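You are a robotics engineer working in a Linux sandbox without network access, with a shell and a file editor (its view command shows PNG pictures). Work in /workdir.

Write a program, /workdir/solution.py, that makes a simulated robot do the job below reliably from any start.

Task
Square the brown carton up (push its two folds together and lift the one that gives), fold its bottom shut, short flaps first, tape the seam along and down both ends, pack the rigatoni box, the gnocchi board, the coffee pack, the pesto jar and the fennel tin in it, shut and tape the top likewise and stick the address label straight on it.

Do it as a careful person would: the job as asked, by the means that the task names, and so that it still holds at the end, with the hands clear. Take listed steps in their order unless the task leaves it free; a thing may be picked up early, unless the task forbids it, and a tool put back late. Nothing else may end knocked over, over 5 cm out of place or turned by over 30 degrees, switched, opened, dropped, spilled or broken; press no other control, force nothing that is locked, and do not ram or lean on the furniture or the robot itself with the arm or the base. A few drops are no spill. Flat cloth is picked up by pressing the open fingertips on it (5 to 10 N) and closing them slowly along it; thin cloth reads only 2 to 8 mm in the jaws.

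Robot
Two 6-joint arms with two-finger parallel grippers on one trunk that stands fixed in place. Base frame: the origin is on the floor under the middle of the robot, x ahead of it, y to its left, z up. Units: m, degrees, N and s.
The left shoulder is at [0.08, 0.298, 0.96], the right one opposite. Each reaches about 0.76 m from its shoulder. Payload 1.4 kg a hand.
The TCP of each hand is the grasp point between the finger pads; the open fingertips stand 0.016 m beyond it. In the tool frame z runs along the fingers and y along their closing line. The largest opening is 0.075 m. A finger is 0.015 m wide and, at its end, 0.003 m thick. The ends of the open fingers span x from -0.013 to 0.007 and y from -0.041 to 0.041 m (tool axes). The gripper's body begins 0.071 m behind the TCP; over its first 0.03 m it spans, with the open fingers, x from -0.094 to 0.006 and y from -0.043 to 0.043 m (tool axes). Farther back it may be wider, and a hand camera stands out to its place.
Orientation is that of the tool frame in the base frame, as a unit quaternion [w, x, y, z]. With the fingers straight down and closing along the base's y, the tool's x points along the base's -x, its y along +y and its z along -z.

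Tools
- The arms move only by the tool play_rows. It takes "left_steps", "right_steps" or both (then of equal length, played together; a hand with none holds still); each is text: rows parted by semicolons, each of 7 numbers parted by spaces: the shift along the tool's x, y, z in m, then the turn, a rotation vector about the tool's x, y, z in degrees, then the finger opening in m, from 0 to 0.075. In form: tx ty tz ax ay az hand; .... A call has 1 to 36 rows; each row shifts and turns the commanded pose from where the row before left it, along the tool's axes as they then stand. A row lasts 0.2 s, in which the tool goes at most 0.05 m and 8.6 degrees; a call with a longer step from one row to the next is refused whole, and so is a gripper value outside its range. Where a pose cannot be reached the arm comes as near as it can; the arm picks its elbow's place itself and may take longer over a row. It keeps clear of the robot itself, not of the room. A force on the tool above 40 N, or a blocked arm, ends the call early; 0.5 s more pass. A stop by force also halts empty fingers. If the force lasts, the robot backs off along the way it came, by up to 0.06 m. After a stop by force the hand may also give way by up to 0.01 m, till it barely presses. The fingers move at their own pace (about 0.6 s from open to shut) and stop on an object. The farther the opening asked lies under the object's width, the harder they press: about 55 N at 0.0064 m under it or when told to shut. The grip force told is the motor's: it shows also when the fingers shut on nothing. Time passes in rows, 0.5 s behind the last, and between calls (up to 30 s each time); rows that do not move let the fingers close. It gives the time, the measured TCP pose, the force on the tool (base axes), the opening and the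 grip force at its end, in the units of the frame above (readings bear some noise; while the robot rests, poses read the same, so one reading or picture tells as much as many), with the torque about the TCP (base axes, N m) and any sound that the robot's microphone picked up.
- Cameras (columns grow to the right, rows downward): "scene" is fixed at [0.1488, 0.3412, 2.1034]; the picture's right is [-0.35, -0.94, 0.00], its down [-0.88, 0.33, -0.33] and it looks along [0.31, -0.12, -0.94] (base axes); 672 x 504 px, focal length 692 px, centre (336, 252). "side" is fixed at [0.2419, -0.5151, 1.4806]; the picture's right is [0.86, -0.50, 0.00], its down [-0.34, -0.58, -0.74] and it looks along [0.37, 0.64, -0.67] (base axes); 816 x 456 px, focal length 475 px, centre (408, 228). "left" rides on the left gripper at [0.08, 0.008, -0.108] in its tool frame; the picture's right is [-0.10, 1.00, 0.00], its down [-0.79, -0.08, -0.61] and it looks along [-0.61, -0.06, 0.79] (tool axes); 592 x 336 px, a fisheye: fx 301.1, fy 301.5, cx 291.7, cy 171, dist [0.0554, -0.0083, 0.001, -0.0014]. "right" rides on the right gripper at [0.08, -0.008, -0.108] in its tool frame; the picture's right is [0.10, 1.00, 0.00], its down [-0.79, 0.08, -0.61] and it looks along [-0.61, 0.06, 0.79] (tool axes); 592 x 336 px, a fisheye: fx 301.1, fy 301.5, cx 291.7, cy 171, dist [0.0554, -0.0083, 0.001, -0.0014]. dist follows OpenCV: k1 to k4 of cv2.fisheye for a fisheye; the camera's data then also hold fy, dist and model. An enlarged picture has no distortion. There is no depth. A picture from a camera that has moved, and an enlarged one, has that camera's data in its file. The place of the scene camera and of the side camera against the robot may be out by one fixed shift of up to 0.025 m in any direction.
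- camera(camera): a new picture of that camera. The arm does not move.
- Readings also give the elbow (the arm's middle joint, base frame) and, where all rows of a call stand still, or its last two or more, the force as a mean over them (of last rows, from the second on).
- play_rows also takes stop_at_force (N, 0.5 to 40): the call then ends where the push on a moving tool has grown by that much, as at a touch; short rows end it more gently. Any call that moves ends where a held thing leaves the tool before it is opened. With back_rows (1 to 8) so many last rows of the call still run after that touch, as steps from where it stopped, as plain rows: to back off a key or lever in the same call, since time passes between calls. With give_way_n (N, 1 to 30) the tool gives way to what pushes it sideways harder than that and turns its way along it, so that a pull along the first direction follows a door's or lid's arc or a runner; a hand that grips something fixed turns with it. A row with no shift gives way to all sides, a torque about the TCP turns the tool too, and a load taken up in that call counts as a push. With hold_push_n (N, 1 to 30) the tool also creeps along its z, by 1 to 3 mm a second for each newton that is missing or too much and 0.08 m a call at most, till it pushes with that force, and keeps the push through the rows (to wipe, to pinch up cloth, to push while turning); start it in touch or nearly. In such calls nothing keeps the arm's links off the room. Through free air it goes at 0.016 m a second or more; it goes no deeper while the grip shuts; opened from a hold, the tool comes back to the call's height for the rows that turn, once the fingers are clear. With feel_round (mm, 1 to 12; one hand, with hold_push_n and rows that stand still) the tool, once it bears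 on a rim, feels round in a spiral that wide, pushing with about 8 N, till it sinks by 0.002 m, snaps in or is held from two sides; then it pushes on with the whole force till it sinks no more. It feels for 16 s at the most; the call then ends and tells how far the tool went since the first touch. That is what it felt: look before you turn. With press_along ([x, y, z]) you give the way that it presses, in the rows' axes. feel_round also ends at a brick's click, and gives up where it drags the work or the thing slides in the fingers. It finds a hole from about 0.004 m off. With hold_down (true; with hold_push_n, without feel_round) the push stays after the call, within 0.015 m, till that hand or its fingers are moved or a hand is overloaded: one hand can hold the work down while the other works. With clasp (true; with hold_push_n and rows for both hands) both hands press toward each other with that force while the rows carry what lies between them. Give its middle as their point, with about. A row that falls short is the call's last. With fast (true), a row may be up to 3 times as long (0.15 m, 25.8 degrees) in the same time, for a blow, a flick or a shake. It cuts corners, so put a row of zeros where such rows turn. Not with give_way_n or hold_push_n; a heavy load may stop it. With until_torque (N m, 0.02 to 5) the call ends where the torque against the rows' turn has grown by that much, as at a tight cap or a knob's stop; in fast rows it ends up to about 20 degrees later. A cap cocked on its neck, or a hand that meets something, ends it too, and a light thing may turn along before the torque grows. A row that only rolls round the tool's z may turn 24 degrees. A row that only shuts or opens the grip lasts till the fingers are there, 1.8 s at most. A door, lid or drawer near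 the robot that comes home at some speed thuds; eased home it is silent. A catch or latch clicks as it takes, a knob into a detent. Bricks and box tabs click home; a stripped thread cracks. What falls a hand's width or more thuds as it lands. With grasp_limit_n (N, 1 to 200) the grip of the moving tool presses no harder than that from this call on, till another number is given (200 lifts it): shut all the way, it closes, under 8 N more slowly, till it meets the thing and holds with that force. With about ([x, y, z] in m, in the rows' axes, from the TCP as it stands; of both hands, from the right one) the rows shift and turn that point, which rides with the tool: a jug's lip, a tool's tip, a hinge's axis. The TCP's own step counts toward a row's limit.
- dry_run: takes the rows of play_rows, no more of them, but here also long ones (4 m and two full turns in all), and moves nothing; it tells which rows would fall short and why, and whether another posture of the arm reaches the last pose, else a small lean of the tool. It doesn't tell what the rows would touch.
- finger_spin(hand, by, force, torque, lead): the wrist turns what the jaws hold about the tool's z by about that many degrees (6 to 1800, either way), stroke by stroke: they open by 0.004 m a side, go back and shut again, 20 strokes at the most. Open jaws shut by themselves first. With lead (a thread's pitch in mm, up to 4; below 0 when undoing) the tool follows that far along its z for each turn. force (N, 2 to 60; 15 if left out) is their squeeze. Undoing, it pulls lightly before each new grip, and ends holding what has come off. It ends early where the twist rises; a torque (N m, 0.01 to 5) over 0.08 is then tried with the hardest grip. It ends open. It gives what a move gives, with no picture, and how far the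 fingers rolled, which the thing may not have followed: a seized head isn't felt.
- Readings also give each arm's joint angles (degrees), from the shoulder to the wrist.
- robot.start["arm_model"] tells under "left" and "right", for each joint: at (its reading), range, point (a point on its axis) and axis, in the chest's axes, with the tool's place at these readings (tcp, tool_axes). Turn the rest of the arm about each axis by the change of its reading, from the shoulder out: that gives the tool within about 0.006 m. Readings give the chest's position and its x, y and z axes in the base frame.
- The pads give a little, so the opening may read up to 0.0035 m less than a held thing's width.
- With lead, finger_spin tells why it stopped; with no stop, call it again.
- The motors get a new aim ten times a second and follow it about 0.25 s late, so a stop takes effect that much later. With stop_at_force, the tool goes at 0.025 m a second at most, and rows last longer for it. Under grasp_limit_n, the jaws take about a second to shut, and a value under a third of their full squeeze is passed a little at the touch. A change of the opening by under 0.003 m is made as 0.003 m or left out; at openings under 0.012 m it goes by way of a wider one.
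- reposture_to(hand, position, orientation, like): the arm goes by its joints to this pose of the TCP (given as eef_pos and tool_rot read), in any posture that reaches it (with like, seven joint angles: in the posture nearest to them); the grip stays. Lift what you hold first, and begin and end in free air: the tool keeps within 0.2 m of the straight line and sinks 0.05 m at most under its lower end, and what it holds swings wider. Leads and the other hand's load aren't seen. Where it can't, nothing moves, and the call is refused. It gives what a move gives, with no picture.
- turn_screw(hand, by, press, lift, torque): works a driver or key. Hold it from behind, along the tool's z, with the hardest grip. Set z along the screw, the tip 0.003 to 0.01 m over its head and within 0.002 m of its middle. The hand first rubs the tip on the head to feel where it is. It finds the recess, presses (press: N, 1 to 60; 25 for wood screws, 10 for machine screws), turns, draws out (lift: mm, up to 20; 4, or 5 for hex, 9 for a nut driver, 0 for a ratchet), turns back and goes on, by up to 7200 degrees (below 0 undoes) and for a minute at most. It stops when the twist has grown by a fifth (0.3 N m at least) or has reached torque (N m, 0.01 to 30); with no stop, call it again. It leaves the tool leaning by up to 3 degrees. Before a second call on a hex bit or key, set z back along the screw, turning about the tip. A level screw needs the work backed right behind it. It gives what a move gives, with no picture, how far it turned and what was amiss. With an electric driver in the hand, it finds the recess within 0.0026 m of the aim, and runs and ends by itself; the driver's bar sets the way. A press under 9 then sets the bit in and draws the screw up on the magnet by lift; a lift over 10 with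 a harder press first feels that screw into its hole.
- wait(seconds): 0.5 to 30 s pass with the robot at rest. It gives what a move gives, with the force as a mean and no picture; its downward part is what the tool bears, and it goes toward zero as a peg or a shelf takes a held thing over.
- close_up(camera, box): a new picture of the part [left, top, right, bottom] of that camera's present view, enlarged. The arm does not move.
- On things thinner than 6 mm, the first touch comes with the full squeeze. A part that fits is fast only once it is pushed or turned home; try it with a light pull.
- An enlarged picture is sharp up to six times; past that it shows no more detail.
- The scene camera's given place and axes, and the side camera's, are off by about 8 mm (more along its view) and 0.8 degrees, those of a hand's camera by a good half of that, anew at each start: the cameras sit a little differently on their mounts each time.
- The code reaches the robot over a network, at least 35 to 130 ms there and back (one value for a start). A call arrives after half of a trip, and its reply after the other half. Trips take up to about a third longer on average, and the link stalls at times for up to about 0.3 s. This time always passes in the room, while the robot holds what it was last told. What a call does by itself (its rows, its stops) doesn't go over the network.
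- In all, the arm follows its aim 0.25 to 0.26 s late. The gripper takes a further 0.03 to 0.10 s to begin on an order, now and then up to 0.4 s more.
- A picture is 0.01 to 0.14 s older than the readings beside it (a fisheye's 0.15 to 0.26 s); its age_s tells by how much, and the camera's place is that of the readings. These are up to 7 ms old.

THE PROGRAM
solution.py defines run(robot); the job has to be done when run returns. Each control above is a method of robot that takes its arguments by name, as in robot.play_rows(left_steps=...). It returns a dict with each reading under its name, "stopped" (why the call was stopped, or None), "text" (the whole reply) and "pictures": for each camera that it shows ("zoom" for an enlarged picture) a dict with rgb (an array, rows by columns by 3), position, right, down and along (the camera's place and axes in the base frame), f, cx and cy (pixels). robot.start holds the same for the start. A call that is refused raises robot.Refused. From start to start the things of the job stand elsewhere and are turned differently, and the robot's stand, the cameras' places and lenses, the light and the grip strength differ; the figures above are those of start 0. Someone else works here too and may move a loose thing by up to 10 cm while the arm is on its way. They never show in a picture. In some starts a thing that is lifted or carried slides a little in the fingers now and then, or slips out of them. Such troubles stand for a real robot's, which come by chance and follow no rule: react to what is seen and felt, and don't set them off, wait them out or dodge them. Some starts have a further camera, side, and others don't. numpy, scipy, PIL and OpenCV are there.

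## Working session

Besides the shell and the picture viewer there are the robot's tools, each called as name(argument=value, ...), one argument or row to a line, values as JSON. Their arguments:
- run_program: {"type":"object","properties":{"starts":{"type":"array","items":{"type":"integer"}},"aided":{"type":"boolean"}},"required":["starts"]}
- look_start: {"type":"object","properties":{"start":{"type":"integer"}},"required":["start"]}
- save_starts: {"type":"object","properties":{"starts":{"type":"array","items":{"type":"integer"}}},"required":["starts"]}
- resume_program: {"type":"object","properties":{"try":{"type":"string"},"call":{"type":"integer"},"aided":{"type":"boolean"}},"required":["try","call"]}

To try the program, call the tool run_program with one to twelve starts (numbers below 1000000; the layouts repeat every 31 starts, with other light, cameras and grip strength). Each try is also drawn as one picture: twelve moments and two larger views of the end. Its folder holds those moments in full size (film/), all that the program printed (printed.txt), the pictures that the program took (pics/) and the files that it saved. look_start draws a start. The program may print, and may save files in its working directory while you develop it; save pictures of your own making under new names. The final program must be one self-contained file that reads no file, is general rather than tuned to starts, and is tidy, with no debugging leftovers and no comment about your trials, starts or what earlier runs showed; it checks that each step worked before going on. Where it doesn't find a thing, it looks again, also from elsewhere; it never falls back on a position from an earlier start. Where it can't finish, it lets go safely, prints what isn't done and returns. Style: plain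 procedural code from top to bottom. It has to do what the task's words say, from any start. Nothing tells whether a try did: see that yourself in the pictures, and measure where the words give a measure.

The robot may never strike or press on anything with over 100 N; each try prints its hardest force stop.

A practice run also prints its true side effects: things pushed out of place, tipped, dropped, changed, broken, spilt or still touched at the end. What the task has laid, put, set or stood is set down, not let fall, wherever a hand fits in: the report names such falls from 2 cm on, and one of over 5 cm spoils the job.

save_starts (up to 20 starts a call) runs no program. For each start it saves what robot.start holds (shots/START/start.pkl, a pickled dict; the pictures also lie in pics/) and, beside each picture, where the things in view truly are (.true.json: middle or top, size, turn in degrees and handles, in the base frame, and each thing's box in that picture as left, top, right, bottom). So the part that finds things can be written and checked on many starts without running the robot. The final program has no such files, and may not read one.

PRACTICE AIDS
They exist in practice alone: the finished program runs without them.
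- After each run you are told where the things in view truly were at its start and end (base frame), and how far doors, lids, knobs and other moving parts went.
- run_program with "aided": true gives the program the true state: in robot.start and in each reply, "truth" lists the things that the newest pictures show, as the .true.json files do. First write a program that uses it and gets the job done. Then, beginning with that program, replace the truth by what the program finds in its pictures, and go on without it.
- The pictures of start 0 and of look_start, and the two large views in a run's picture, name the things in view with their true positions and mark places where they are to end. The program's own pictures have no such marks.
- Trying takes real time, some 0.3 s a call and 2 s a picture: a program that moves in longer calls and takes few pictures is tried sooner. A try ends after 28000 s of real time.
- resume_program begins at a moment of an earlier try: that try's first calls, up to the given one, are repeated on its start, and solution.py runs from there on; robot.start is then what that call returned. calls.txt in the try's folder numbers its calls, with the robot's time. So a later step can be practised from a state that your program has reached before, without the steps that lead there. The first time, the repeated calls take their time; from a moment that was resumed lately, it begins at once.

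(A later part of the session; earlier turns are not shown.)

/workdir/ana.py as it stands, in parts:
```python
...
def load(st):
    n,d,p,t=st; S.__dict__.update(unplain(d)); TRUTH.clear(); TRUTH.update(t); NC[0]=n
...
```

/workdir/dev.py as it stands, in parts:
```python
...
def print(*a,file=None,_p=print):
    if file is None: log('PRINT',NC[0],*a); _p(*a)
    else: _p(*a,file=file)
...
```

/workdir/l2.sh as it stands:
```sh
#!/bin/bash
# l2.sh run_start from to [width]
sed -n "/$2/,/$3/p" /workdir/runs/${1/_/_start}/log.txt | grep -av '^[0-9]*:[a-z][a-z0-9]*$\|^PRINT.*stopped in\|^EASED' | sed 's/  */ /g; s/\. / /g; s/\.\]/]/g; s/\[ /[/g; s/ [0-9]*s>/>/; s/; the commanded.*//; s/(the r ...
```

View /workdir/v/m.png

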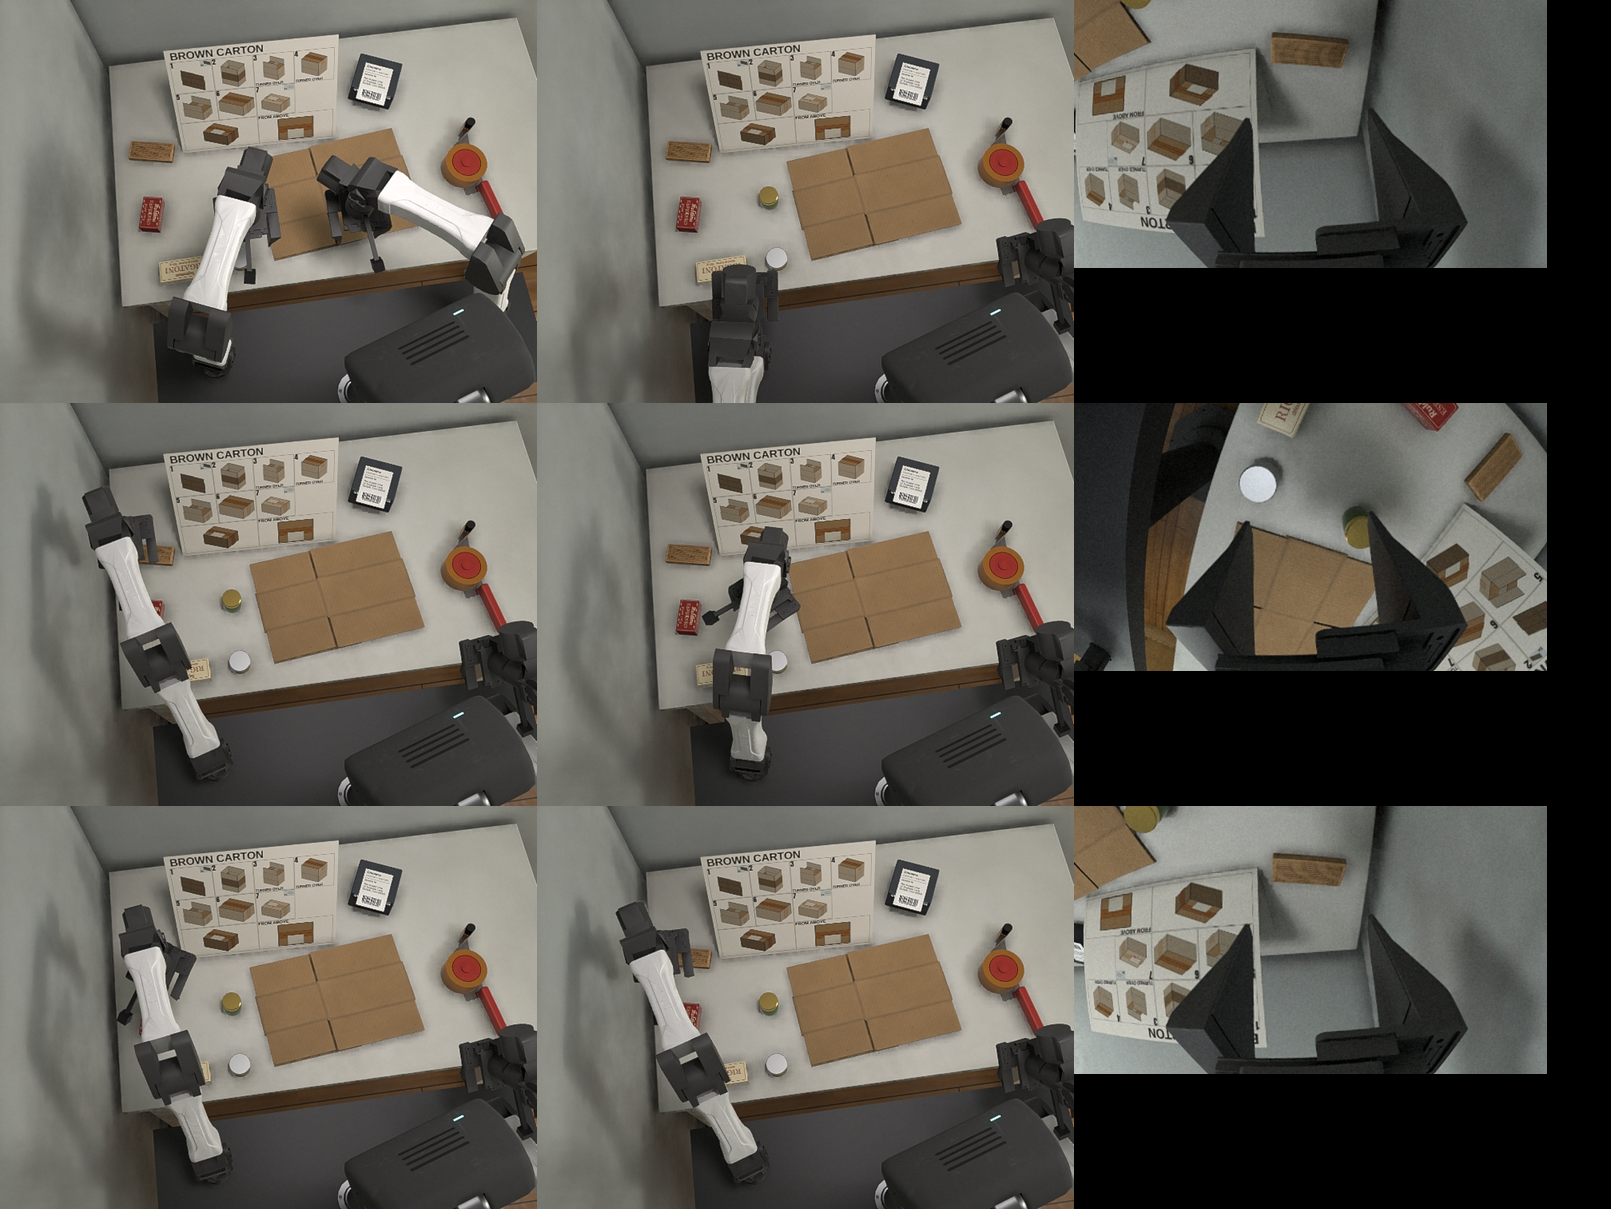

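```bash
cd /workdir; export OMP_NUM_THREADS=1 OPENBLAS_NUM_THREADS=1; sed -n 262,413p see.py; cat vlat.py; python3 vlat.py 071
```

```text
def edge_field(image):
    """The edges' directions, as the two parts of their doubled angle, and their strength."""
    gx, gy = (cv2.Sobel(image, cv2.CV_32F, *axis, scale=0.125).reshape(*image.shape[:2], -1) for axis in ((1, 0), (0, 1)))
    return (gx * gx - gy * gy).mean(2), (2 * gx * gy).mean(2), (gx * gx + gy * gy).mean(2)


def footprint(size, yaw):
    """The corners of a rectangle with two sides, or points round a disc with a diameter alone."""
    if len(size) == 1:
        return np.array([rz(a) @ X * size[0] / 2 for a in range(0, 360, 15)])
    return np.array([rz(yaw) @ vec(a * size[0], b * size[1], 0) / 2 for a, b in ((1, 1), (-1, 1), (-1, -1), (1, -1))])


def stencil(points, pixel):
    """The hull of the points, and the band round it."""
    n = int(np.abs(points[:, :2]).max() / pixel) + 7
    fine = np.zeros((8 * n + 4, 8 * n + 4), np.uint8)
    cv2.fillConvexPoly(fine, cv2.convexHull(np.round(points[:, 1::-1] / pixel * 4 + 4 * n + 1.5).astype(np.int32)), 255)
    inside = cv2.resize(fine, None, fx=0.25, fy=0.25, interpolation=cv2.INTER_AREA).astype(np.float32) / 255
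    return inside, cv2.dilate(inside, cv2.getStructuringElement(cv2.MORPH_ELLIPSE, (9, 9))) - inside


def match(pic, middle, half, pixel, size, colour, yaws, depth=0.0, allowed=None):
    """The best place for a level top of some colour, with sides of that depth. The score is 2 at the most."""
    rgb, seen, P = top_view(pic, middle, np.add(half, np.linalg.norm(size) / 2 + depth + 4 * pixel), pixel)
    a, b, strength = edge_field(cv2.GaussianBlur(np.log(rgb + 15), (0, 0), 0.7))
    a, b = (part * seen / (strength + 0.015 ** 2) for part in (a, b))
    tinted = colour(rgb) * seen
    within = (np.abs(P - middle)[..., :2] <= np.add(half, 1e-6)).all(2) & (True if allowed is None else allowed(P))
    eye, best = pic["position"] - middle, Find(middle, 0.0, -9.0)
    for yaw in yaws if len(size) > 1 else [0]:
        top = footprint(size, yaw)
        inside, band = stencil(np.vstack([top, top + (eye - top) * depth / (eye[2] + depth)]), pixel)
        ka, kb, weight = edge_field(inside)
        score = sum(cv2.filter2D(image.astype(np.float32), -1, kernel, borderType=cv2.BORDER_CONSTANT) for image, kernel in
                    ((a, ka / weight.sum()), (b, kb / weight.sum()), (tinted, inside / inside.sum() - 0.5 * band / band.sum())))
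        score = np.where(within, score, -9)
        at = np.unravel_index(score.argmax(), score.shape)
        if score[at] > best.score:
            best = Find(P[at], float(yaw), float(score[at]))
    return best


def tinted(green, blue):
    """A test for colours whose green and blue, as parts of their red, lie in these ranges."""
    def test(rgb):
        parts = (rgb[..., 1:] + 3) / (rgb[..., :1] + 3)
        low, high = np.transpose([green, blue])
        return np.clip(np.minimum(parts - low, high - parts) / 0.04 + 0.5, 0, 1).prod(-1)
    return test


def pale(rgb):
    brightness = cv2.dilate(rgb.min(2), np.ones((3, 3), np.uint8))
    return np.clip(brightness / (np.percentile(brightness, 92) + 1) * 4 - 2.4, 0, 1) * tinted((0.92, 1.1), (0.92, 1.15))(rgb)


def unlike_table(rgb):
    colours = np.log(rgb + 15)
    return np.clip(np.abs(colours - np.median(colours[rgb.min(2) >= np.median(rgb.min(2))], 0)).max(2) / 0.1 - 1.7, 0, 1)


BROWN, RED = tinted((0.68, 0.87), (0.3, 0.66)), tinted((0.1, 0.68), (0.1, 0.64))
LABEL, LABEL_LEVEL = (0.114, 0.076), TABLE + 0.075
Good = namedtuple("Good", "size height depth colour")
GOODS = {"rigatoni box": Good((0.125, 0.052), 0.042, 0.042, tinted((0.8, 0.99), (0.66, 0.92))),
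         "gnocchi board": Good((0.12, 0.052), 0.016, 0.016, tinted((0.68, 0.83), (0.36, 0.64))),
         "coffee pack": Good((0.085, 0.05), 0.04, 0.04, RED),
         "pesto jar": Good((0.05,), 0.053, 0.0, tinted((0.82, 0.97), (0.3, 0.66))),
         "fennel tin": Good((0.054,), 0.04, 0.0, tinted((0.97, 1.12), (1.025, 1.25)))}
TOPPLED = {"pesto jar": Good((0.053, 0.05), 0.027, 0.0, unlike_table), "fennel tin": Good((0.054, 0.04), 0.028, 0.0, unlike_table)}


def find_good(pic, shape, near, half, level=TABLE, allowed=None):
    """Looks for one of the goods as it lies on that level, first roughly and then closely."""
    size, height, depth, colour = shape
    middle = vec(near[0], near[1], level + height)
    rough = match(pic, middle, half, 0.003, size, colour, range(0, 180, 9), depth, allowed)
    return match(pic, rough.p, 0.016, 0.0012, size, colour, rough.yaw + np.arange(-10, 11, 2), depth)


def lying(middle, yaw, angle=90, lower=OPEN):
    """The carton on its side with its upper end toward the robot, for some angle between its walls."""
    F = rz(yaw) @ ry(-90)
    return Box(vec(middle[0], middle[1], TABLE + CARD + 0.085 * sin(angle)) + WALL / 2 * F @ Z, F, OPEN, lower, angle)


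def standing(middle, yaw, upper=OPEN, lower=OPEN):
    return Box(vec(middle[0], middle[1], TABLE + WALL + (FLAP if lower == OPEN else CARD)), rz(yaw), upper, lower)


def middle_of(box):
    return on(box, 0, 0, -WALL / 2)


def find_flat_carton(pic):
    found = match(pic, vec(0.4, -0.1, TABLE + 0.007), (0.25, 0.3), 0.006, (0.28, 0.412), BROWN, range(-60, 61, 3))
    return lying(found.p, found.yaw, 2) if found.score > 1.1 else None


def fit_carton(pics, box):
    """Fits the carton to its outline in the pictures. Gives the share of the outline that agrees, the carton and its shape."""
    def misfit(x):
        parts = slabs(moved(box, x), x[3:])
        return np.concatenate([edge_misfit(pic, parts, found) / scale for pic, found, scale in zip(pics, edges, pixels)])

    pixels = [0.001 * pic["f"] / np.linalg.norm(middle_of(box) - pic["position"]) for pic in pics]
    loose = np.r_[8.0 * (box.lower != SHUT), [3.0 + 17 * (0 < a < 90) for a in box.upper], [2.0 * (box.lower == OPEN)] * 4]
    x, spread = np.zeros(12), np.r_[0.02, 0.02, 8.0, loose] / 5 + 1e-6
    for millimetres in (45, 35, 25, 16, 10, 7, 5):
        edges = [card_edges(pic, slabs(moved(box, x), x[3:]), max(3.0, millimetres * scale)) for pic, scale in zip(pics, pixels)]
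        x = adjust(misfit, x, spread, max(1.5, millimetres / 5), 2)
    return Fit((np.abs(misfit(x)) < 3).sum() / (1 + sum(found[4] for found in edges)), moved(box, x), shape_of(box) + x[3:])


def near_table_edge(pic):
    """How far ahead the pale table top begins."""
    rgb, seen, P = top_view(pic, vec(0.35, -0.05, TABLE), (0.3, 0.5), 0.005)
    plain = (tinted((0.92, 1.08), (0.88, 1.12))(rgb) > 0.5) & (rgb[..., 2] > 0.6 * np.percentile(rgb[seen][:, 2], 85))
    share = (plain & seen).sum(1) / (seen.sum(1) + 1)
    return P[np.cumsum(share - 0.2).argmin(), 0, 0]


def tape_marks(pic, box, places):
    """How much the colour beside the seam differs from that farther out, on its fainter side, at places given as along and up."""
    P = np.array([[on(box, across, *place) for across in np.arange(-0.049, 0.05, 0.002)] for place in places])
    colours = np.log(sample(cv2.GaussianBlur(pic["rgb"], (0, 0), 1), project(pic, P)) + 10)
    change = np.array([side[:, 18:23].mean(1) - side[:, 1:8].mean(1) for side in (colours, colours[:, ::-1])])
    return np.linalg.norm(change - 0.75 * change.mean(2, keepdims=True), axis=2).min(0)


def find_hub(pic, near, half):
    """The red disc in the middle of the tape gun's roll."""
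    rough = match(pic, vec(near[0], near[1], TABLE + 0.052), half, 0.003, (0.074,), RED, None)
    return match(pic, rough.p, 0.006, 0.001, (0.074,), RED, None)


def find_handle(pic, hub):
    """The tape gun's red handle; its yaw points toward the roll."""
    rough = match(pic, hub, 0.15, 0.003, (0.132, 0.024), RED, range(0, 180, 6), 0.035,
                  lambda P: np.abs(np.linalg.norm(P - hub, axis=-1) - 0.13) < 0.015)
    found = match(pic, rough.p, 0.012, 0.001, (0.132, 0.024), RED, rough.yaw + np.arange(-6, 7), 0.035)
    return found._replace(yaw=wrap(found.yaw + 180 * ((hub - found.p) @ rz(found.yaw) @ X < 0)))


def find_label(pic, near, half, level):
    """The white label; its yaw is that of its length, away from the right shoulder."""
    rough = match(pic, vec(near[0], near[1], level), half, 0.003, LABEL, pale, range(0, 180, 6))
    found = match(pic, rough.p, 0.008, 0.0008, LABEL, pale, rough.yaw + np.arange(-6, 7))
    outward = bearing(found.p - vec(0.06, -0.3, 0))
    return found._replace(yaw=outward + wrap(2 * (found.yaw - outward)) / 2)
exec(open('ana.py').read())
import re
rows=[]
for d in sorted(glob.glob('runs/%s_*'%sys.argv[1]) if len(sys.argv)>1 else []):
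    L=states(d); s=''
    for f in sorted(glob.glob(d+'/p*_half.png')+glob.glob(d+'/p*_down.png')):
        n=int(f.split('/p')[-1][:3]); st=[x for x in L if x[0]>n]
        if not st: continue
        T=st[0][3]; g=T.get('red tape gun'); c=T.get('brown carton inside')
        if not g or g['call']<n or not c: s+=' -'; continue
        C=T.get('brown carton') or c
        ax=rz(c['yaw']+90)@X; ax*=np.sign(ax@rz(50)@X)
        a=(vec(*g['centre'])-c['top'])@ax; b=(vec(*g['handles'][0])-c['top'])@ax
        s+=' %s%.0f/%.0f%s'%(f[-8],1000*(b+2.07*(a-b)),1000*b,'' if c['call']>=n else '?'); rows.append((f[-8]=='h',1000*(b+2.07*(a-b)),1000*b,c['call']>=n))
    out(d[5:].replace('start',''),s)
r=np.array(rows)
for k in (1,0): m=r[(r[:,0]==k)&(r[:,3]>0)]; out(k,len(m),m[:,1:3].mean(0),m[:,1:3].std(0))
071_100  h7/-15 d9/-14 h-9/-14 d-10/-10
071_64  h3/-8 d0/-3
071_75  h0/-2 d-2/-4 h-3/-2 d2/-2
071_80  h-5/-5 d-2/-4 h8/-3 d4/-4
071_82  h2/-0 d0/-2 h2/-15 d3/-12
071_83  h4/3 d9/20 h2/2 d6/6 h1/1 d2/5
071_85  h-1/-1 d6/15 h-2/-5 d-2/-4
071_86  h-2/-4 d-2/-2 h-18/-4 d-7/39 h-9/-1 d-2/-19 h-27/-21
071_87  h2/-3 d2/-4 h-3/-6 d-2/-7
071_88  h1/-1 d-2/-3 h1/-1 d-2/-5
071_89  h1/2 d3/-0
071_91  h8/-16 d7/-7 h17/-5 d17/-1 h5/0 d3/0
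1 26 [-0.579 -4.805] [8.333 6.202]
0 25 [ 1.629 -0.938] [ 5.444 11.296]
```

```bash
cd /workdir; ./l2.sh 071_86 '<s7' END 2500; echo; ./l2.sh 071_100 '<s7' END 1500; echo;  ./l2.sh 071_91 '<s3' '<s4' 1800;  ./l2.sh 071_91 '<s7' END 1800; cat tsnd.py; cat mot.py | sed -n 1,216p
```

```text
<s7 484>|L495 45,-8/48 s0.63 [53 55]|<turn1 495>|gun 1.29 1.38 5|gun 1.20 1.47 3|handle 1.48 [7 2] 0.0 13.0|edge 11|up [-5 14 26]|on [-5 30 26]|sunk -9|!! 521 heard: snap|further 0.11|further 0.12|end [-5 10 -6]|over [-7 13 -15]|far wall [-25 -33 0]|PRINT 547 the tape is not cut|gun 1.35 1.02 12|gun 1.17 1.48 6|back [1 14] 26.0|handle 1.56 [8 -1] -1.0 0.0|gun 1.33 1.21 10|back [6 19] 9.0|L578 46,-11/51 g1 s0.62 off [12 -25] [53 45] ftf=43|L589 45,-6/51 s0.60 [54 45] ftf=43|<turn1 589>|gun 0.98 1.38 6|gun 1.26 1.48 6|handle 1.48 [9 3] 0.0 3.0|!! 607 heard: snap, rip|edge 9|up [-4 2 25]|on [2 9 28]|sunk 14|!! 622 heard: snap|further 0.11|further 0.12|end [-36 -20 -13]|over [-4 -17 24]|over [-5 -8 23]|over [-6 0 24]|far wall [-32 -42 7]|!! 634 heard: snap|PRINT 643 the tape is not cut|gun 1.34 1.20 6|back [10 16] 12.0|L664 31,7/43 s0.72 off [-144 136]|!! 665 left hand out of reach, approached as far as the arm can: row 12 (row 12: the arm would meet the robot'|666:STOP btf=90 ftf=90 lbf=90 ltf=90 rtf=90 rw=90|PRINT 666 out of reach|L675 31,7/43 s0.66|!! 676 left hand out of reach, approached as far as the arm can: row 18 (row 18: the arm would meet the robot'|677:STOP btf=90 ftf=90 lbf=90 ltf=90 rtf=90 rw=90|PRINT 677 out of reach|L688 31,7/43 s0.69|!! 689 left hand out of reach, approached as far as the arm can: row 12 (row 12: the arm would meet the robot'|690:STOP btf=90 ftf=90 lbf=90 ltf=90 rtf=90 rw=90|PRINT 690 out of reach|L699 31,7/43 s0.63|marks [0 0 1] [2 1 1 0] [0 6 5 5]|!! 704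 left hand out of reach, approached as far as the arm can: row 12 (row 12: the arm would meet the robot'|705:STOP btf=90 ftf=90 lbf=90 ltf=90 rtf=90 rw=90|PRINT 705 out of reach|L714 31,7/43 s0.66|!! 715 left hand out of reach, approached as far as the arm can: row 18 (row 18: the arm would meet the robot'|716:STOP btf=90 ftf=90 lbf=90 ltf=90 rtf=90 rw=90|PRINT 716 out of reach|L727 31,7/43 s0.70|!! 728 left hand out of reach, approached as far as the arm can: row 18 (row 18: the arm would meet the robot'|729:STOP btf=90 ftf=90 lbf=90 ltf=90 rtf=90 rw=90|PRINT 729 out of reach|L740 31,7/43 s0.65|<turn1 740>|gun 0.66 0.31 155|gun 1.34 1.48 7|handle 1.47 [8 3] 0.0 0.0|!! 758 heard: snap, rip|edge 10|up [0 5 25]|on [4 8 26]|sunk 14|!! 770 left hand out of reach, approached as far as the arm can: row 6 (row 6: the arm would meet the robot's |771:STOP bbf=90 btf=90 ftf=90 lbf=90 ltf=90 rtf=90 rw=90|PRINT 771 out of reach|gun 1.37 1.53 4|back [39 52] 6.0|handle 1.28 [1 -7] 1.0 15.0

<s7 488>|L499 45,-11/47 s0.75 [56 53]|<turn1 499>|gun 1.34 0.63 13|gun 1.55 1.37 2|handle 1.53 [-2 -3] 0.0 6.0|!! 515 heard: snap, rip|edge 15|up [-2 17 22]|on [-4 37 24]|sunk -4|further 0.11|further 0.12|end [-0 9 -8]|!! 538 heard: snap, rip|over [-3 11 -20]|far wall [-10 -7 -22]|!! 545 heard: snap, rip, snap|cut 52 -7|gun 1.41 1.49 7|back [11 7] 2.0|L559 45,-11/47 s0.77|L570 46,-4/-13 s0.80|marks [0 30 30] [15 12 12 11] [39 38 38 37]|<s8 574>|label add 1.75 e[2 2] 90|L581 46,-4/-13 s0.80|<label 581>|still 1.75 0|label w 0.0|left 0.33|L610 46,-4/-13 s0.80|stuck 1.94 [-3 6 0] -0.1|END 615 1144.9

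<s3 142>|L153 42,-12/52 s0.77 [58 54]|<turn0 153>|gun 1.27 1.33 5|gun 1.42 1.50 6|handle 1.48 [2 3] 1.0 14.0|edge 9 MUTE|edge 8|up [-1 20 26]|on [-2 35 23]|sunk -3|end [-4 -5 -2]|over [-2 9 -15]|far wall [-1 -1 -18]|!! 205 heard: snap|cut 52 0|gun 1.23 1.48 3|back [9 10] -2.0|L219 43,-12/53 s0.85|L230 45,-8/-1 s0.69|marks [21 36 38] [25 26 25 27] [32 31 30 29]|<s4 234>
<s7 477>|L488 46,-11/50 s0.62 [55 55]|<turn1 488>|gun 1.24 0.89 10|gun 1.45 1.54 6|handle 1.40 [1 0] 0.0 17.0|edge 9|up [-0 20 25]|on [-1 35 23]|!! 510 heard: snap, rip|sunk 5|!! 518 heard: snap|further 0.11|further 0.12|end [-3 3 -5]|over [-1 8 -16]|far wall [-1 1 -20]|PRINT 540 the tape is not cut|gun 1.25 1.49 7|back [21 9] 16.0|L556 48,-13/48 s0.58 off [16 -21]|L567 46,2/-13 s0.59|marks [1 1 1] [1 1 2 1] [0 1 1 1]|L582 46,-10/48 s0.60|<turn1 582>|gun 1.25 0.57 29|gun 1.29 1.51 6|handle 1.54 [7 3] 1.0 2.0|!! 599 heard: snap, rip|edge 12|up [4 10 26]|on [2 33 28]|sunk -10|end [-3 -4 -3]|over [1 10 -14]|far wall [2 2 -20]|!! 627 heard: snap, rip, snap|cut 52 2|gun 1.24 1.45 5|back [16 17] 1.0|L641 46,-9/48 s0.68|L652 46,2/-14 s0.66|marks [32 33 33] [13 13 13 14] [42 40 41 40]|<s8 656>|label add 1.79 e[-1 -1] 89|L663 46,2/-14 s0.77|<label 663>|still 1.79 0|label w 0.0|left 0.32|L692 46,2/-15 s0.76|stuck 1.95 [2 10 0] -0.5|END 697 1303.2
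import sys,glob,re
for d in sorted(glob.glob('runs/%s_*'%sys.argv[1])):
    T=open(d+'/trace.txt').read(); B=re.split(r'\n(?=\d+ \w+ t=)',T); L=open(d+'/log.txt').read()
    st=[i for i,b in enumerate(B) if re.search(r'l cmd.*ff \[ *[2-5]\. +-[2-5]\. +-20\.\].*\n *r cmd',b)]
    edges=re.findall(r'edge (-?\d+)',L); sunk=re.findall(r'sunk (-?\d+)',L); marks=re.findall(r'marks (.*)',L); hs=re.findall(r'handle \S+ (.*)',L)
    for k,i in enumerate(st):
        s=''
        for b in B[i:i+34]:
            if 'play_rows' not in b.split('\n')[0]: continue
            if '\n    r cmd' not in b: s+='|'; continue
            m=re.search(r'heard: ([a-z, ]*)',b); h=m.group(1) if m else ''
            s+='S' if 'snap' in h else 'r' if 'rip' in h else '.'
        e=re.search(r'r cmd.*?err \[(.*?)\] rot \[(.*?)\].* w (\S+)',B[i+2])
        print(d[9:],B[i].split()[0],s[:27].ljust(27),edges[k:k+1],sunk[k:k+1],re.sub(' +',' ',e.group(2)) if e else '',e.group(3) if e else '')


STIFFNESS = vec(380, 430, 230, 23, 13, 11)
TIP = vec(-0.003, 0.0, 0.016)
ZERO = np.zeros(3)
Way = namedtuple("Way", "p R grip push", defaults=(None, ZERO))


class State:
    """What the program knows: the robot, its last reply and the commanded poses."""


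class Stopped(Exception):
    """A move did not get through."""


class Unfinished(Exception):
    """A step of the job cannot be done."""


S = State()


def read_pose(hand):
    w = S.last[hand + "_tool_rot"]
    return vec(*S.last[hand + "_eef_pos"]), Rot.from_quat([w[1], w[2], w[3], w[0]]).as_matrix()


def offset_pose(hand, p, R, offsets):
    """The pose that the tool has when the joints stand so many degrees further."""
    q = solve_arm(hand, p, R)[0]
    p0, R0 = arm_points(hand, q)[4:]
    p1, R1 = arm_points(hand, q + offsets)[4:]
    return p + p1 - p0, R1 @ R0.T @ R


def true_pose(hand, p, R, errors):
    """Where the tool is when it reads so. The errors begin with six of the joints and three of the arm's place."""
    p, R = offset_pose(hand, p, R, errors[:6])
    return p + errors[6:9], R


def pose(hand):
    return true_pose(hand, *read_pose(hand), S.errors[hand])


def width(hand):
    return S.last[hand + "_grip_width"]


def call(tool, **args):
    reply = getattr(S.robot, tool)(**args)
    if "left_eef_pos" in reply:
        S.last = reply
    S.heard += "".join(line for line in reply["text"].splitlines() if line.startswith("heard"))
    return reply


def begin(robot):
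    S.robot, S.last = robot, robot.start
    S.errors = {"left": np.zeros(15), "right": np.zeros(15), "scene": np.zeros(6)}
    S.white, S.adrift, S.sources, S.heard = {}, set(), {}, ""
    S.load = {h: (0.0, ZERO) for h in SIDE}
    S.point, S.into = {h: TIP for h in SIDE}, ZERO
    S.first = {h: read_pose(h) for h in SIDE}
    S.sent = dict(S.first)
    S.goods, S.shapes, S.packed, S.label, S.around, S.doubted = {}, dict(GOODS), [], None, [], ZERO
    S.gun, S.gun_home, S.gun_taken, S.firmer = None, None, False, 0
    S.edge, S.bounds = 0.0, vec(0.55, 0.44)
    S.cmd = {h: Way(*pose(h), 0.075) for h in SIDE}


def tool(azimuth, tilt=0.0, roll=0.0):
    """Tool axes: fingers down, leant by tilt so that they point along the azimuth, rolled about themselves."""
    return rz(azimuth) @ ry(-tilt) @ DOWN @ rz(roll)


def tip(p, R, grip=None, push=ZERO):
    """The waypoint that puts the middle between the fingertips at p."""
    return Way(p - R @ TIP, R, grip, push)


def blend(a, b, t):
    return Way(a.p + t * (b.p - a.p), a.R @ turn(t * turn_of(a.R.T @ b.R)), b.grip, a.push + t * (b.push - a.push))


def eased(hand, p, R, spare=3.0):
    """The pose, turned about the working point or drawn in as little as keeps the joints off their ends."""
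    point = p + R @ S.point[hand]
    for _ in range(40):
        q = solve_arm(hand, point - R @ S.point[hand], R)[0]
        allowed = np.clip(q, LIMITS[:, 0] + spare, LIMITS[:, 1] - spare)
        shoulder, _, pitch, _, _, R = arm_points(hand, allowed)
        if q[2] < 28:
            axis = np.cross(pitch - point, shoulder - point)
            if np.linalg.norm(axis) > 0.04:
                R = turn(unit(axis)) @ R
            else:
                point = point + 0.002 * unit(shoulder - point)
        elif np.abs(q - allowed).max() < 1:
            break
    return point - R @ S.point[hand], R


def command(hand, way):
    """The pose to ask for, so that the soft joints come to rest at the waypoint under its push and the load."""
    bend = np.zeros(6)
    weight, centre = S.load[hand]
    if weight or way.push.any():
        q = solve_arm(hand, way.p, way.R)[0]
        near = [arm_points(hand, q + d)[4:] for d in np.vstack([np.zeros(6), 0.1 * np.eye(6)])]
        work = np.array([(p + R @ S.point[hand]) @ way.push + (p + R @ centre)[2] * weight for p, R in near])
        bend = np.degrees((work[1:] - work[0]) / np.radians(0.1) / STIFFNESS)
    errors = S.errors[hand]
    return eased(hand, *offset_pose(hand, way.p - errors[6:9], way.R, bend - errors[:6]))


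def play(paths, step=0.03, swing=7.0, rest=0, **options):
    """Takes each hand through its list of waypoints; the lists run in step."""
    rows = {h: [] for h in paths}
    at = {h: S.cmd[h] for h in paths}
    sent = {h: S.sent[h] for h in paths}
    for k in range(max(len(w) for w in paths.values())):
        goal, n = {}, 1
        for h, ways in paths.items():
            g = Way(*ways[min(k, len(ways) - 1)])
            goal[h] = g._replace(grip=at[h].grip) if g.grip is None else g
            (p0, R0), sent[h] = sent[h], command(h, g)
            n = max(n, np.linalg.norm(sent[h][0] - p0) / step, np.linalg.norm(turn_of(R0.T @ sent[h][1])) / swing)
        n = int(np.ceil(n - 1e-6))
        for h in paths:
            rows[h] += [blend(at[h], goal[h], (i + 1) / n) for i in range(n)]
        at = goal
    for h in rows:
        rows[h] += [rows[h][-1]] * rest
    for k in range(0, len(rows[h]), 36):
        for h in rows:
            text = []
            for way in rows[h][k:k + 36]:
                (p0, R0), (p1, R1) = S.sent[h], command(h, way)
                shift, spin = R0.T @ (p1 - p0), turn_of(R0.T @ R1)
                part = 1 / max(1.0, np.linalg.norm(shift) / 0.049, np.linalg.norm(spin) / 8.5)
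                text.append("%.5f %.5f %.5f %.3f %.3f %.3f %.4f" % (*(part * shift), *(part * spin), way.grip))
                S.sent[h], S.cmd[h] = (p0 + R0 @ (part * shift), R0 @ turn(part * spin)), way
            options[h + "_steps"] = ";".join(text)
        reply = call("play_rows", **options)
        if reply["stopped"] or "out of reach" in reply["text"]:
            for h in SIDE:
                S.sent[h], S.cmd[h] = read_pose(h), Way(*pose(h), S.cmd[h].grip)
            S.adrift = set(SIDE)
            raise Stopped(reply["stopped"] or "out of reach")


def contact(hand, way=None):
    """Where the hand's working point is, or would be at a waypoint."""
    p, R = pose(hand) if way is None else way[:2]
    return p + R @ S.point[hand]


def effort(hand):
    """The force that the working point exerts, judged by how far it lags behind its waypoint."""
    way = S.cmd[hand]
    q = solve_arm(hand, way.p, way.R)[0]
    near = np.array([contact(hand, arm_points(hand, q + d)[4:]) for d in np.vstack([np.zeros(6), 0.1 * np.eye(6)])])
    lever = (near[1:] - near[0]) / np.radians(0.1)
    softness = lever.T @ (lever / STIFFNESS[:, None]) + 0.0006 * np.eye(3)
    return way.push + np.linalg.solve(softness, contact(hand, way) - contact(hand))


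def guide(hand, ways, most=3.0, **options):
    """Like play for one hand, but makes up for what holds it back. Along its push the hand follows the surface."""
    for way in ways:
        into, drag = unit(way.push), effort(hand)
        for normal in (S.into, into):
            drag = drag - normal * (normal @ drag)
        drag *= min(1.0, most / (np.linalg.norm(drag) + 1e-9))
        depth = np.clip(into @ (contact(hand) - contact(hand, way)), -0.012, 0.012) if S.into @ into > 0.9 else 0.0
        S.into = into
        play({hand: [way._replace(p=way.p + depth * into, push=way.push + drag)]}, **options)


def raised(way, by, grip=None):
    return Way(way.p + by * Z, way.R, grip)


def drawn_back(way, by):
    return Way(way.p - by * way.R @ Z, way.R, way.grip)


def joint_path(hand, *postures):
    """Waypoints along which the joints turn evenly from one posture to the next."""
    postures = [solve_arm(hand, *S.cmd[hand][:2])[0], *postures]
    return [Way(*arm_points(hand, a + t * (b - a))[4:], 0.075)
            for a, b in zip(postures, postures[1:]) for t in np.linspace(0.25, 1, 4)]


def swing_path(hand, goal, start=None, n=6):
    """Waypoints along which the joints turn evenly. The working point goes round the shoulder and rises early or sinks late."""
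    start, axis = start or S.cmd[hand], vec(0.06, 0.3 * SIDE[hand], 0)
    q0, q1 = (solve_arm(hand, *eased(hand, *way[:2]))[0] for way in (start, goal))
    a, b = (contact(hand, way) - axis for way in (start, goal))
    angle, ways = wrap(bearing(b) - bearing(a)), []
    for t in np.arange(1, n) / n:
        point = axis + rz(t * angle) @ (a + t * (rz(-angle) @ b - a)) + t * (1 - t) * abs(b[2] - a[2]) * Z
        R = arm_points(hand, q0 + t * (q1 - q0))[5]
        ways.append(Way(point - R @ S.point[hand], R, goal.grip))
    return ways + [goal]


def travel(goals, rest=0):
    """Takes the hands through free air. One that was stopped on an earlier move is given its place afresh."""
    play({h: swing_path(h, way) for h, way in goals.items()}, step=0.035, rest=rest)
    for hand in S.adrift & set(goals):
        x, y, z, w = Rot.from_matrix(S.sent[hand][1]).as_quat().tolist()
        call("reposture_to", hand=hand, position=S.sent[hand][0].tolist(), orientation=[w, x, y, z])
        S.adrift.remove(hand)
```

```bash
cd /workdir; python3 - <<'E'
import json,glob
for n in range(31):
    f=glob.glob('shots/%d/pics/*scene.json'%n)+glob.glob('shots/%d/*scene.json'%n)
    if f: j=json.load(open(f[0])); print(n,[round(x,2) for x in j['position']],end='; ')
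E
echo; ls runs/071_start86/film runs/071_start86/*.png | tr '\n' ' '; cat g3.py; cat build.py; cat runs/071_start86/calls.txt | sed -n '494,525p' | tr '\n' ';'; sed -n 1,110p see.py
```

```text
0 [0.15, 0.34, 2.1]; 1 [0.2, 0.32, 2.08]; 2 [0.22, 0.3, 1.73]; 3 [0.4, 0.2, 1.79]; 4 [0.16, 0.37, 1.8]; 5 [0.75, 0.09, 1.8]; 6 [0.7, -0.11, 2.14]; 7 [0.1, 0.31, 2.09]; 8 [0.58, 0.12, 2.16]; 9 [0.28, 0.19, 1.8]; 10 [0.56, 0.06, 1.85]; 11 [0.68, 0.3, 1.78]; 12 [0.63, 0.1, 1.84]; 13 [0.29, 0.27, 1.78]; 14 [0.34, 0.19, 1.86]; 15 [0.51, 0.11, 2.14]; 16 [0.07, -0.01, 1.82]; 17 [0.31, 0.15, 1.82]; 18 [0.11, 0.06, 1.81]; 19 [0.04, 0.01, 1.46]; 20 [0.25, 0.29, 1.81]; 21 [0.65, 0.05, 1.81]; 22 [0.35, 0.01, 1.77]; 23 [0.07, 0.12, 2.16]; 24 [0.14, -0.13, 1.8]; 25 [0.62, -0.0, 1.84]; 26 [0.23, -0.12, 1.81]; 27 [0.56, -0.08, 1.84]; 28 [0.2, 0.24, 1.8]; 29 [0.1, 0.1, 2.17]; 30 [0.28, 0.18, 1.79]; 
runs/071_start86/film.png runs/071_start86/p113_hang.png runs/071_start86/p201_half.png runs/071_start86/p216_down.png runs/071_start86/p253_hang.png runs/071_start86/p265_hang.png runs/071_start86/p523_half.png runs/071_start86/p540_down.png runs/071_start86/p617_half.png runs/071_start86/p636_down.png runs/071_start86/p665_STOP.png runs/071_start86/p676_STOP.png runs/071_start86/p689_STOP.png runs/071_start86/p704_STOP.png runs/071_start86/p715_STOP.png runs/071_start86/p728_STOP.png runs/071_start86/p768_half.png runs/071_start86/p770_STOP.png runs/071_start86/p811_STOP.png runs/071_start86/p815_STOP.png runs/071_start86/p817_STOP.png runs/071_start86/p819_STOP.png runs/071_start86/p823_STOP.png runs/071_start86/p827_STOP.png runs/071_start86/p829_STOP.png runs/071_start86/p831_STOP.png runs/071_start86/p835_STOP.png runs/071_start86/p839_STOP.png runs/071_start86/p841_STOP.png runs/071_start86/p843_STOP.png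 runs/071_start86/p847_STOP.png runs/071_start86/p851_STOP.png runs/071_start86/p853_STOP.png runs/071_start86/p855_STOP.png runs/071_start86/p859_STOP.png  runs/071_start86/film: 00_0s.png 01_71s.png 02_136s.png 03_229s.png 04_444s.png 05_590s.png 06_732s.png 07_964s.png 08_1233s.png 09_1380s.png 10_1539s.png 11_1675s.png def main(robot):
    global GUN_GRASP
    restore(robot); PEEK[0]=('dragged','laid'); S.focus=vec(0.5,-0.35,0.8)
    S.gun_grasp=GUN_GRASP
    std=GUN_GRASP; GUN_GRASP=OTHER_GUN_GRASPS[2]; d=doubt; globals()['doubt']=lambda *a:0; fetch_gun(); globals()['doubt']=d; real=S.gun_home; GUN_GRASP=std
    S.gun_home=Find(real.p+vec(-0.03,-0.01,0),125,1); tried(lay_gun_down); S.gun_home=real
    go_to_rest(); S.gun=find_gun(False)
    a=S.gun.p; b=a+vec(0.17,0.02,0)
    travel({"right": on_hub(a, 0.12)}); play({"right": [on_hub(a, 0.02)]})
    play({"right": [on_hub(a), on_hub(a, 0, 12), on_hub(b, 0, 12), on_hub(b)]}, step=0.012); peek('dragged',c=b)
    play({"right": [on_hub(b, 0.15)]})
    return_gun(); shot('a','scene',S.gun.p,0.35)
    log('PHASE2',S.gun_taken)
    if S.gun_taken: return
    GUN_GRASP=OTHER_GUN_GRASPS[1]
    globals()['doubt']=lambda *a:0; ok=tried(fetch_gun); globals()['doubt']=d; GUN_GRASP=std
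    S.gun_home=Find(real.p+vec(0.03,-0.06,0),-50,1)
    if ok: tried(lay_gun_down)
    S.gun_home=real; go_to_rest(); shot('b','scene',S.gun.p,0.35)
    return_gun(); shot('c','scene',S.gun.p,0.35)
import sys,base64,zlib,pickle,os,glob
# usage: build.py exp.py [run_start markname|call]...
parts=open('parts.txt').read().split()
s=''.join(open(f).read() for f in parts)+open('dev.py').read()
R={}
for run,at in zip(sys.argv[2::2],sys.argv[3::2]):
    d=glob.glob('runs/%03d_*'%int(run.split('_')[0]))
    d=[x for x in d if '_' not in run or x.endswith('start'+run.split('_')[1])][0]
    if at.isdigit():
        f=open(d+'/states.pkl','rb'); st=None
        while True:
            try: x=pickle.load(f)
            except EOFError: break
            if x[0]<=int(at): st=x
        b=pickle.dumps(st)
    else: b=open(d+'/mark_%s.pkl'%at,'rb').read()
    n=pickle.loads(b)[0]; t=[float(l.split()[1]) for l in open(d+'/calls.txt') if l.split() and l.split()[0]==str(n)]
    R[t[0] if t else 0]=base64.b64encode(zlib.compress(b)).decode(); print('resume',d,'at call',n,t)
s+='RESUME=%r\n'%R
s+=open('x.py').read()+open(sys.argv[1]).read()
compile(s,'solution.py','exec'); open('solution.py','w').write(s)
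494 964.0 s camera;495 964.2 s camera;496 964.5 s camera;497 968.1 s play_rows;498 968.3 s camera;499 976.5 s play_rows;500 978.5 s play_rows;501 978.6 s camera;502 981.0 s play_rows;503 984.0 s play_rows;504 985.7 s play_rows;505 987.8 s play_rows;506 989.7 s play_rows;507 990.8 s play_rows;508 994.0 s play_rows;509 1001.9 s play_rows;510 1004.2 s play_rows;511 1007.0 s play_rows;512 1007.9 s play_rows;513 1008.9 s play_rows;514 1010.0 s play_rows;515 1013.0 s play_rows;516 1014.2 s play_rows;517 1016.0 s play_rows;518 1016.9 s play_rows;519 1017.9 s play_rows;520 1019.0 s play_rows;521 1020.0 s play_rows;522 1021.1 s play_rows;523 1022.1 s play_rows;524 1022.3 s close_up;525 1026.3 s play_rows;

HALF_LONG, HALF_WIDE, WALL, FLAP, CARD = 0.1215, 0.0865, 0.111, 0.086, 0.0032
OPEN, SPRUNG, SHUT = (0, 0, 0, 0), (52, 52, 88, 88), (90, 90, 90, 90)
Box = namedtuple("Box", "c F upper lower angle", defaults=(OPEN, OPEN, 90))
Find = namedtuple("Find", "p yaw score")
Fit = namedtuple("Fit", "support box shape")


def on(box, across, along, up):
    """A point by the carton's own axes, from the middle of its upper rim."""
    return box.c + box.F @ vec(across, along, up)


def heading(F):
    return wrap(bearing(F @ Y) - 90)


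def project(pic, P):
    c = (np.asarray(P, float) - pic["position"]) @ np.array([pic["right"], pic["down"], pic["along"]]).T
    if pic.get("model") == "fisheye":
        r = np.hypot(c[..., 0], c[..., 1]) + 1e-9
        t = np.minimum(np.arctan2(r, c[..., 2]), 1.5)
        k = t * (1 + sum(d * t ** (2 * i + 2) for i, d in enumerate(pic["dist"]))) / r
    else:
        k = 1 / np.maximum(c[..., 2], 1e-6)
    return np.stack([pic["cx"] + pic["f"] * k * c[..., 0], pic["cy"] + pic.get("fy", pic["f"]) * k * c[..., 1]], -1)


def sample(image, uv):
    uv = np.clip(uv - 0.5, -9, 9999).astype(np.float32)
    return cv2.remap(image, uv[..., 0], uv[..., 1], cv2.INTER_LINEAR)


def shifted(pic, position, spin):
    return dict(pic, position=position, **{axis: spin @ pic[axis] for axis in ("right", "down", "along")})


def placed(pic, errors):
    """The picture with its camera where these errors put it. The last six are those of the camera's mount."""
    pic = pic.get("raw", pic)
    position, spin = pic["position"] + errors[-6:-3], turn(errors[-3:])
    if pic["name"] in SIDE:
        p0, R0 = pic["read"]
        p1, R1 = true_pose(pic["name"], p0, R0, errors)
        position, spin = p1 + R1 @ R0.T @ (pic["position"] - p0) + R1 @ errors[-6:-3], R1 @ spin @ R0.T
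    return dict(shifted(pic, position, spin), raw=pic)


def developed(pic, camera):
    """Takes the colour cast out of a picture, blacks out the camera's own hand and places the camera."""
    pic = dict(pic, name=camera, red=pic["rgb"][..., 0], read=read_pose(camera) if camera in SIDE else None)
    view, rgb = placed(pic, S.errors[camera]), pic["rgb"].astype(np.float32) + 1
    if camera in SIDE:
        p, R = pose(camera)
        half, hidden = width(camera) / 2, np.zeros(pic["rgb"].shape[:2], np.uint8)
        finger = [vec(0.008, half, 0.018), vec(0.008, half + 0.006, 0.018), vec(-0.014, half, 0.018),
                  vec(-0.003, half + 0.034, -0.062), vec(-0.08, half + 0.034, -0.062), vec(-0.08, half, -0.062),
                  vec(0.008, half, -0.062), vec(-0.014, half + 0.006, 0.018)]
        plate = [vec(x, y, z) for x in (-0.09, 0.008) for y in (-0.048, 0.048) for z in (-0.095, -0.06)]
        for part in (finger, finger * vec(1, -1, 1), plate):
            cv2.fillConvexPoly(hidden, cv2.convexHull(project(view, p + np.array(part) @ R.T).astype(np.int32)), 1)
        rgb[cv2.dilate(hidden, np.ones((15, 15), np.uint8)) > 0] = 0
    if camera not in S.white:
        table = np.stack(np.meshgrid(np.arange(0.33, 0.66, 0.01), np.arange(-0.5, 0.44, 0.01), [TABLE]), -1)[:, :, 0]
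        colours = sample(rgb, project(view, table)).reshape(-1, 3)
        colours = colours[colours.min(1) > 1]
        white = np.median(colours[colours[:, 2] >= np.percentile(colours[:, 2], 75)], 0)
        S.white[camera] = white / white[1]
    pic["rgb"] = view["rgb"] = rgb / S.white[camera].astype(np.float32)
    return view


def snap(camera, middle=None, radius=0.3):
    """A new picture; from the scene camera, an enlarged one of what lies within the radius of the middle."""
    if middle is None or camera in SIDE:
        return developed(call("camera", camera=camera)["pictures"][camera], camera)
    whole = S.overview
    size = vec(*whole["rgb"].shape[1::-1])
    half = np.minimum(size / 2, size / size[1] * radius * whole["f"] / np.linalg.norm(middle - whole["position"]))
    centre = np.clip(project(placed(whole, S.errors[camera]), middle), half, size - half)
    box = [int(v) for v in (*(centre - half), *(centre + half))]
    return developed(call("close_up", camera=camera, box=box)["pictures"]["zoom"], camera)


def adjust(misfit, x, spread, scale, rounds=3, prior=0.0):
    """Robust least squares for x, which is expected within the spread of the prior."""
    for _ in range(rounds):
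        r = misfit(x)
        J = np.column_stack([(misfit(x + 0.001 * d) - r) / 0.001 for d in np.diag(spread)])
        w = 1 / (scale ** 2 + r ** 2)
        x = x - spread * np.linalg.solve(J.T @ (w[:, None] * J) + np.eye(len(x)), J.T @ (w * r) + (x - prior) / spread)
    return x


def shape_of(box):
    """The angle between the walls, then how far the upper and the lower flaps are folded in: near, far, right, left."""
    return vec(box.angle, *box.upper, *box.lower)


def is_lying(box):
    return box.F[2, 0] > 0.5


def slabs(box, bent=0.0):
    """Walls and flaps as a corner and three edges each."""
    shape = shape_of(box) + bent
    across = 0.17 * vec(sin(shape[0]), -cos(shape[0]), 0)
    near = -across / 2 - 0.12 * Y
    parts = []
```

```bash
cd /workdir; ./l2.sh 071_86 '^cal' '<s0' 900; ./l2.sh 071_86 '<s5' '<s6' 900; cat vsur.py; cat vgood.py | head -40; d=runs/071_start86/pics; ls $d | grep png | sed -n '24,44p' | tr '\n' ' '
```

```text
cal [-2.73 -6.19 0 ] -0.7 [array([0.2, 0.5, -0.3, -1.6, -2 , 2.8]), array([-0.3, -0.6, 0 , 1.2, 0.5, -2.2])]|seek gno 1.15|faint 0.90 0.68 False|faint 1.18 1.09 True|gno 1.18 e[491 43] 70 |seek rig 1.22|gun 1.35 1.10 4|gun 1.40 1.44 8|<s0 64>
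<s5 273>|seek rig 1.16|l rig 1.5/1/-1|r rig 1.3/7/-1|in [-2 -0 -1]|l gno 1.6/-0/-1|r gno 1.4/-2/1|in [-2 -1 -1]|l fen 1.4/-4/-1|r fen 1.2/1/-2|in [-3 -2 -1]|l pes 1.4/-10/2|r pes 1.6/2/-6|in [-5 -3 -0]|l cof 1.4/-5/1|r cof 1.2/-1/-0|in [-3 -2 -1]|L421 37,-17/1 s0.67|<s6 421>
exec(open('ana.py').read())
import os
for d in sorted(glob.glob('runs/06[123]_*')):
    if not os.path.exists(d+'/mark_s0.pkl'): continue
    st=pickle.load(open(d+'/mark_s0.pkl','rb')); load(st); pm=picmap(d)
    zoom=max(n for n in pm if n<=st[0] and 'zoom' in pm[n]); n=min(k for k in pm if k>zoom)
    pic=picture(d,pm[n]); box=S.box; flat=[block(middle_of(box), heading(box.F), 0.28, 0.41, 1.0)]; S.around=flat
    s=''
    for name in GOODS:
        t=TRUTH.get(name); tp=t and gauge(t['centre'])
        f=find_good(pic, GOODS[name], (0.48, 0.15), (0.29, 0.4), allowed=lambda P: on_table(P) & (gaps(P, flat) > 0.015))
        e=np.linalg.norm((f.p-tp)[:2])*1000 if t else -1
        if f.score<1.3 or e>12:
            apart=lambda P: on_table(P) & (gaps(P, S.around + loose_blocks(name)) > 0.02) & (P[..., 0] > S.edge + 0.015)
            g=find_good(pic, GOODS[name]._replace(colour=unlike_table), *WHOLE_TABLE, allowed=apart)
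            s+=' | %s %.2f e%.0f -> %.2f e%.0f'%(name[:3],f.score,e,g.score,np.linalg.norm((g.p-tp)[:2])*1000 if t else -1)
    out(d[5:],pm[n],s)
exec(open('ana.py').read())
import re
R=[]
for s in sys.argv[1:]:
    d='runs/061_start'+s; L=states(d); pm=picmap(d); lg=open(d+'/log.txt').read()
    a=int(re.search(r'<s5 (\d+)',lg).group(1)); m=re.search(r'<s6 (\d+)',lg); b=int(m.group(1)) if m else a+250; done={}
    for k in pm:
        if not(a<k<b and 'scene' in pm[k]): continue
        nx=[x for x in L if x[0]>k]; pv=[x for x in L if x[0]<=k]
        if not nx: continue
        load(nx[0]); T=dict(TRUTH); load(pv[-1]); pic=picture(d,pm[k])
        P={n:gauge(T[n]['centre']) for n in GOODS if n in T and T[n]['call']>=k and n not in S.packed}
        for n,p in P.items():
            if np.linalg.norm(p-done.get(n,0))<0.01: continue
            done[n]=p; up=GOODS[n]; pl=up._replace(colour=unlike_table)
            S.goods={m:Find(vec(*P[m][:2],0.78),T[m]['yaw'],2) for m in P}; S.shapes=dict(GOODS)
            far=lambda Q:on_table(Q)&(gaps(Q,S.around+loose_blocks())>0.02)&(Q[...,0]>S.edge+0.015)
            sc=[find_good(pic,x,p,0.01).score for x in(up,pl,TOPPLED.get(n,pl))]
            fl=[find_good(pic,x,p,0.12,allowed=far).score for x in(up,pl,TOPPLED.get(n,pl))]
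            R.append((s,k,n[:3],T[n]['tilt'],*sc,*fl,*p[:2]))
for r in R:
    if r[4]<1.35 or max(r[7:10])>0.8 or r[3]>20: out(*r[:3],'t%.0f'%r[3],'true %.2f %.2f %.2f false %.2f %.2f %.2f at %.2f %.2f'%r[4:])
A=np.array([r[4:10] for r in R]); out(len(R),A.min(0),A.max(0))
050_right.png 053_right.png 055_right.png 058_zoom.png 059_scene.png 061_scene.png 064_left.png 065_scene.png 067_left.png 068_scene.png 071_left.png 072_scene.png 074_scene.png 076_right.png 085_zoom.png 086_left.png 087_right.png 102_zoom.png 103_left.png 104_right.png 116_zoom.png 
```

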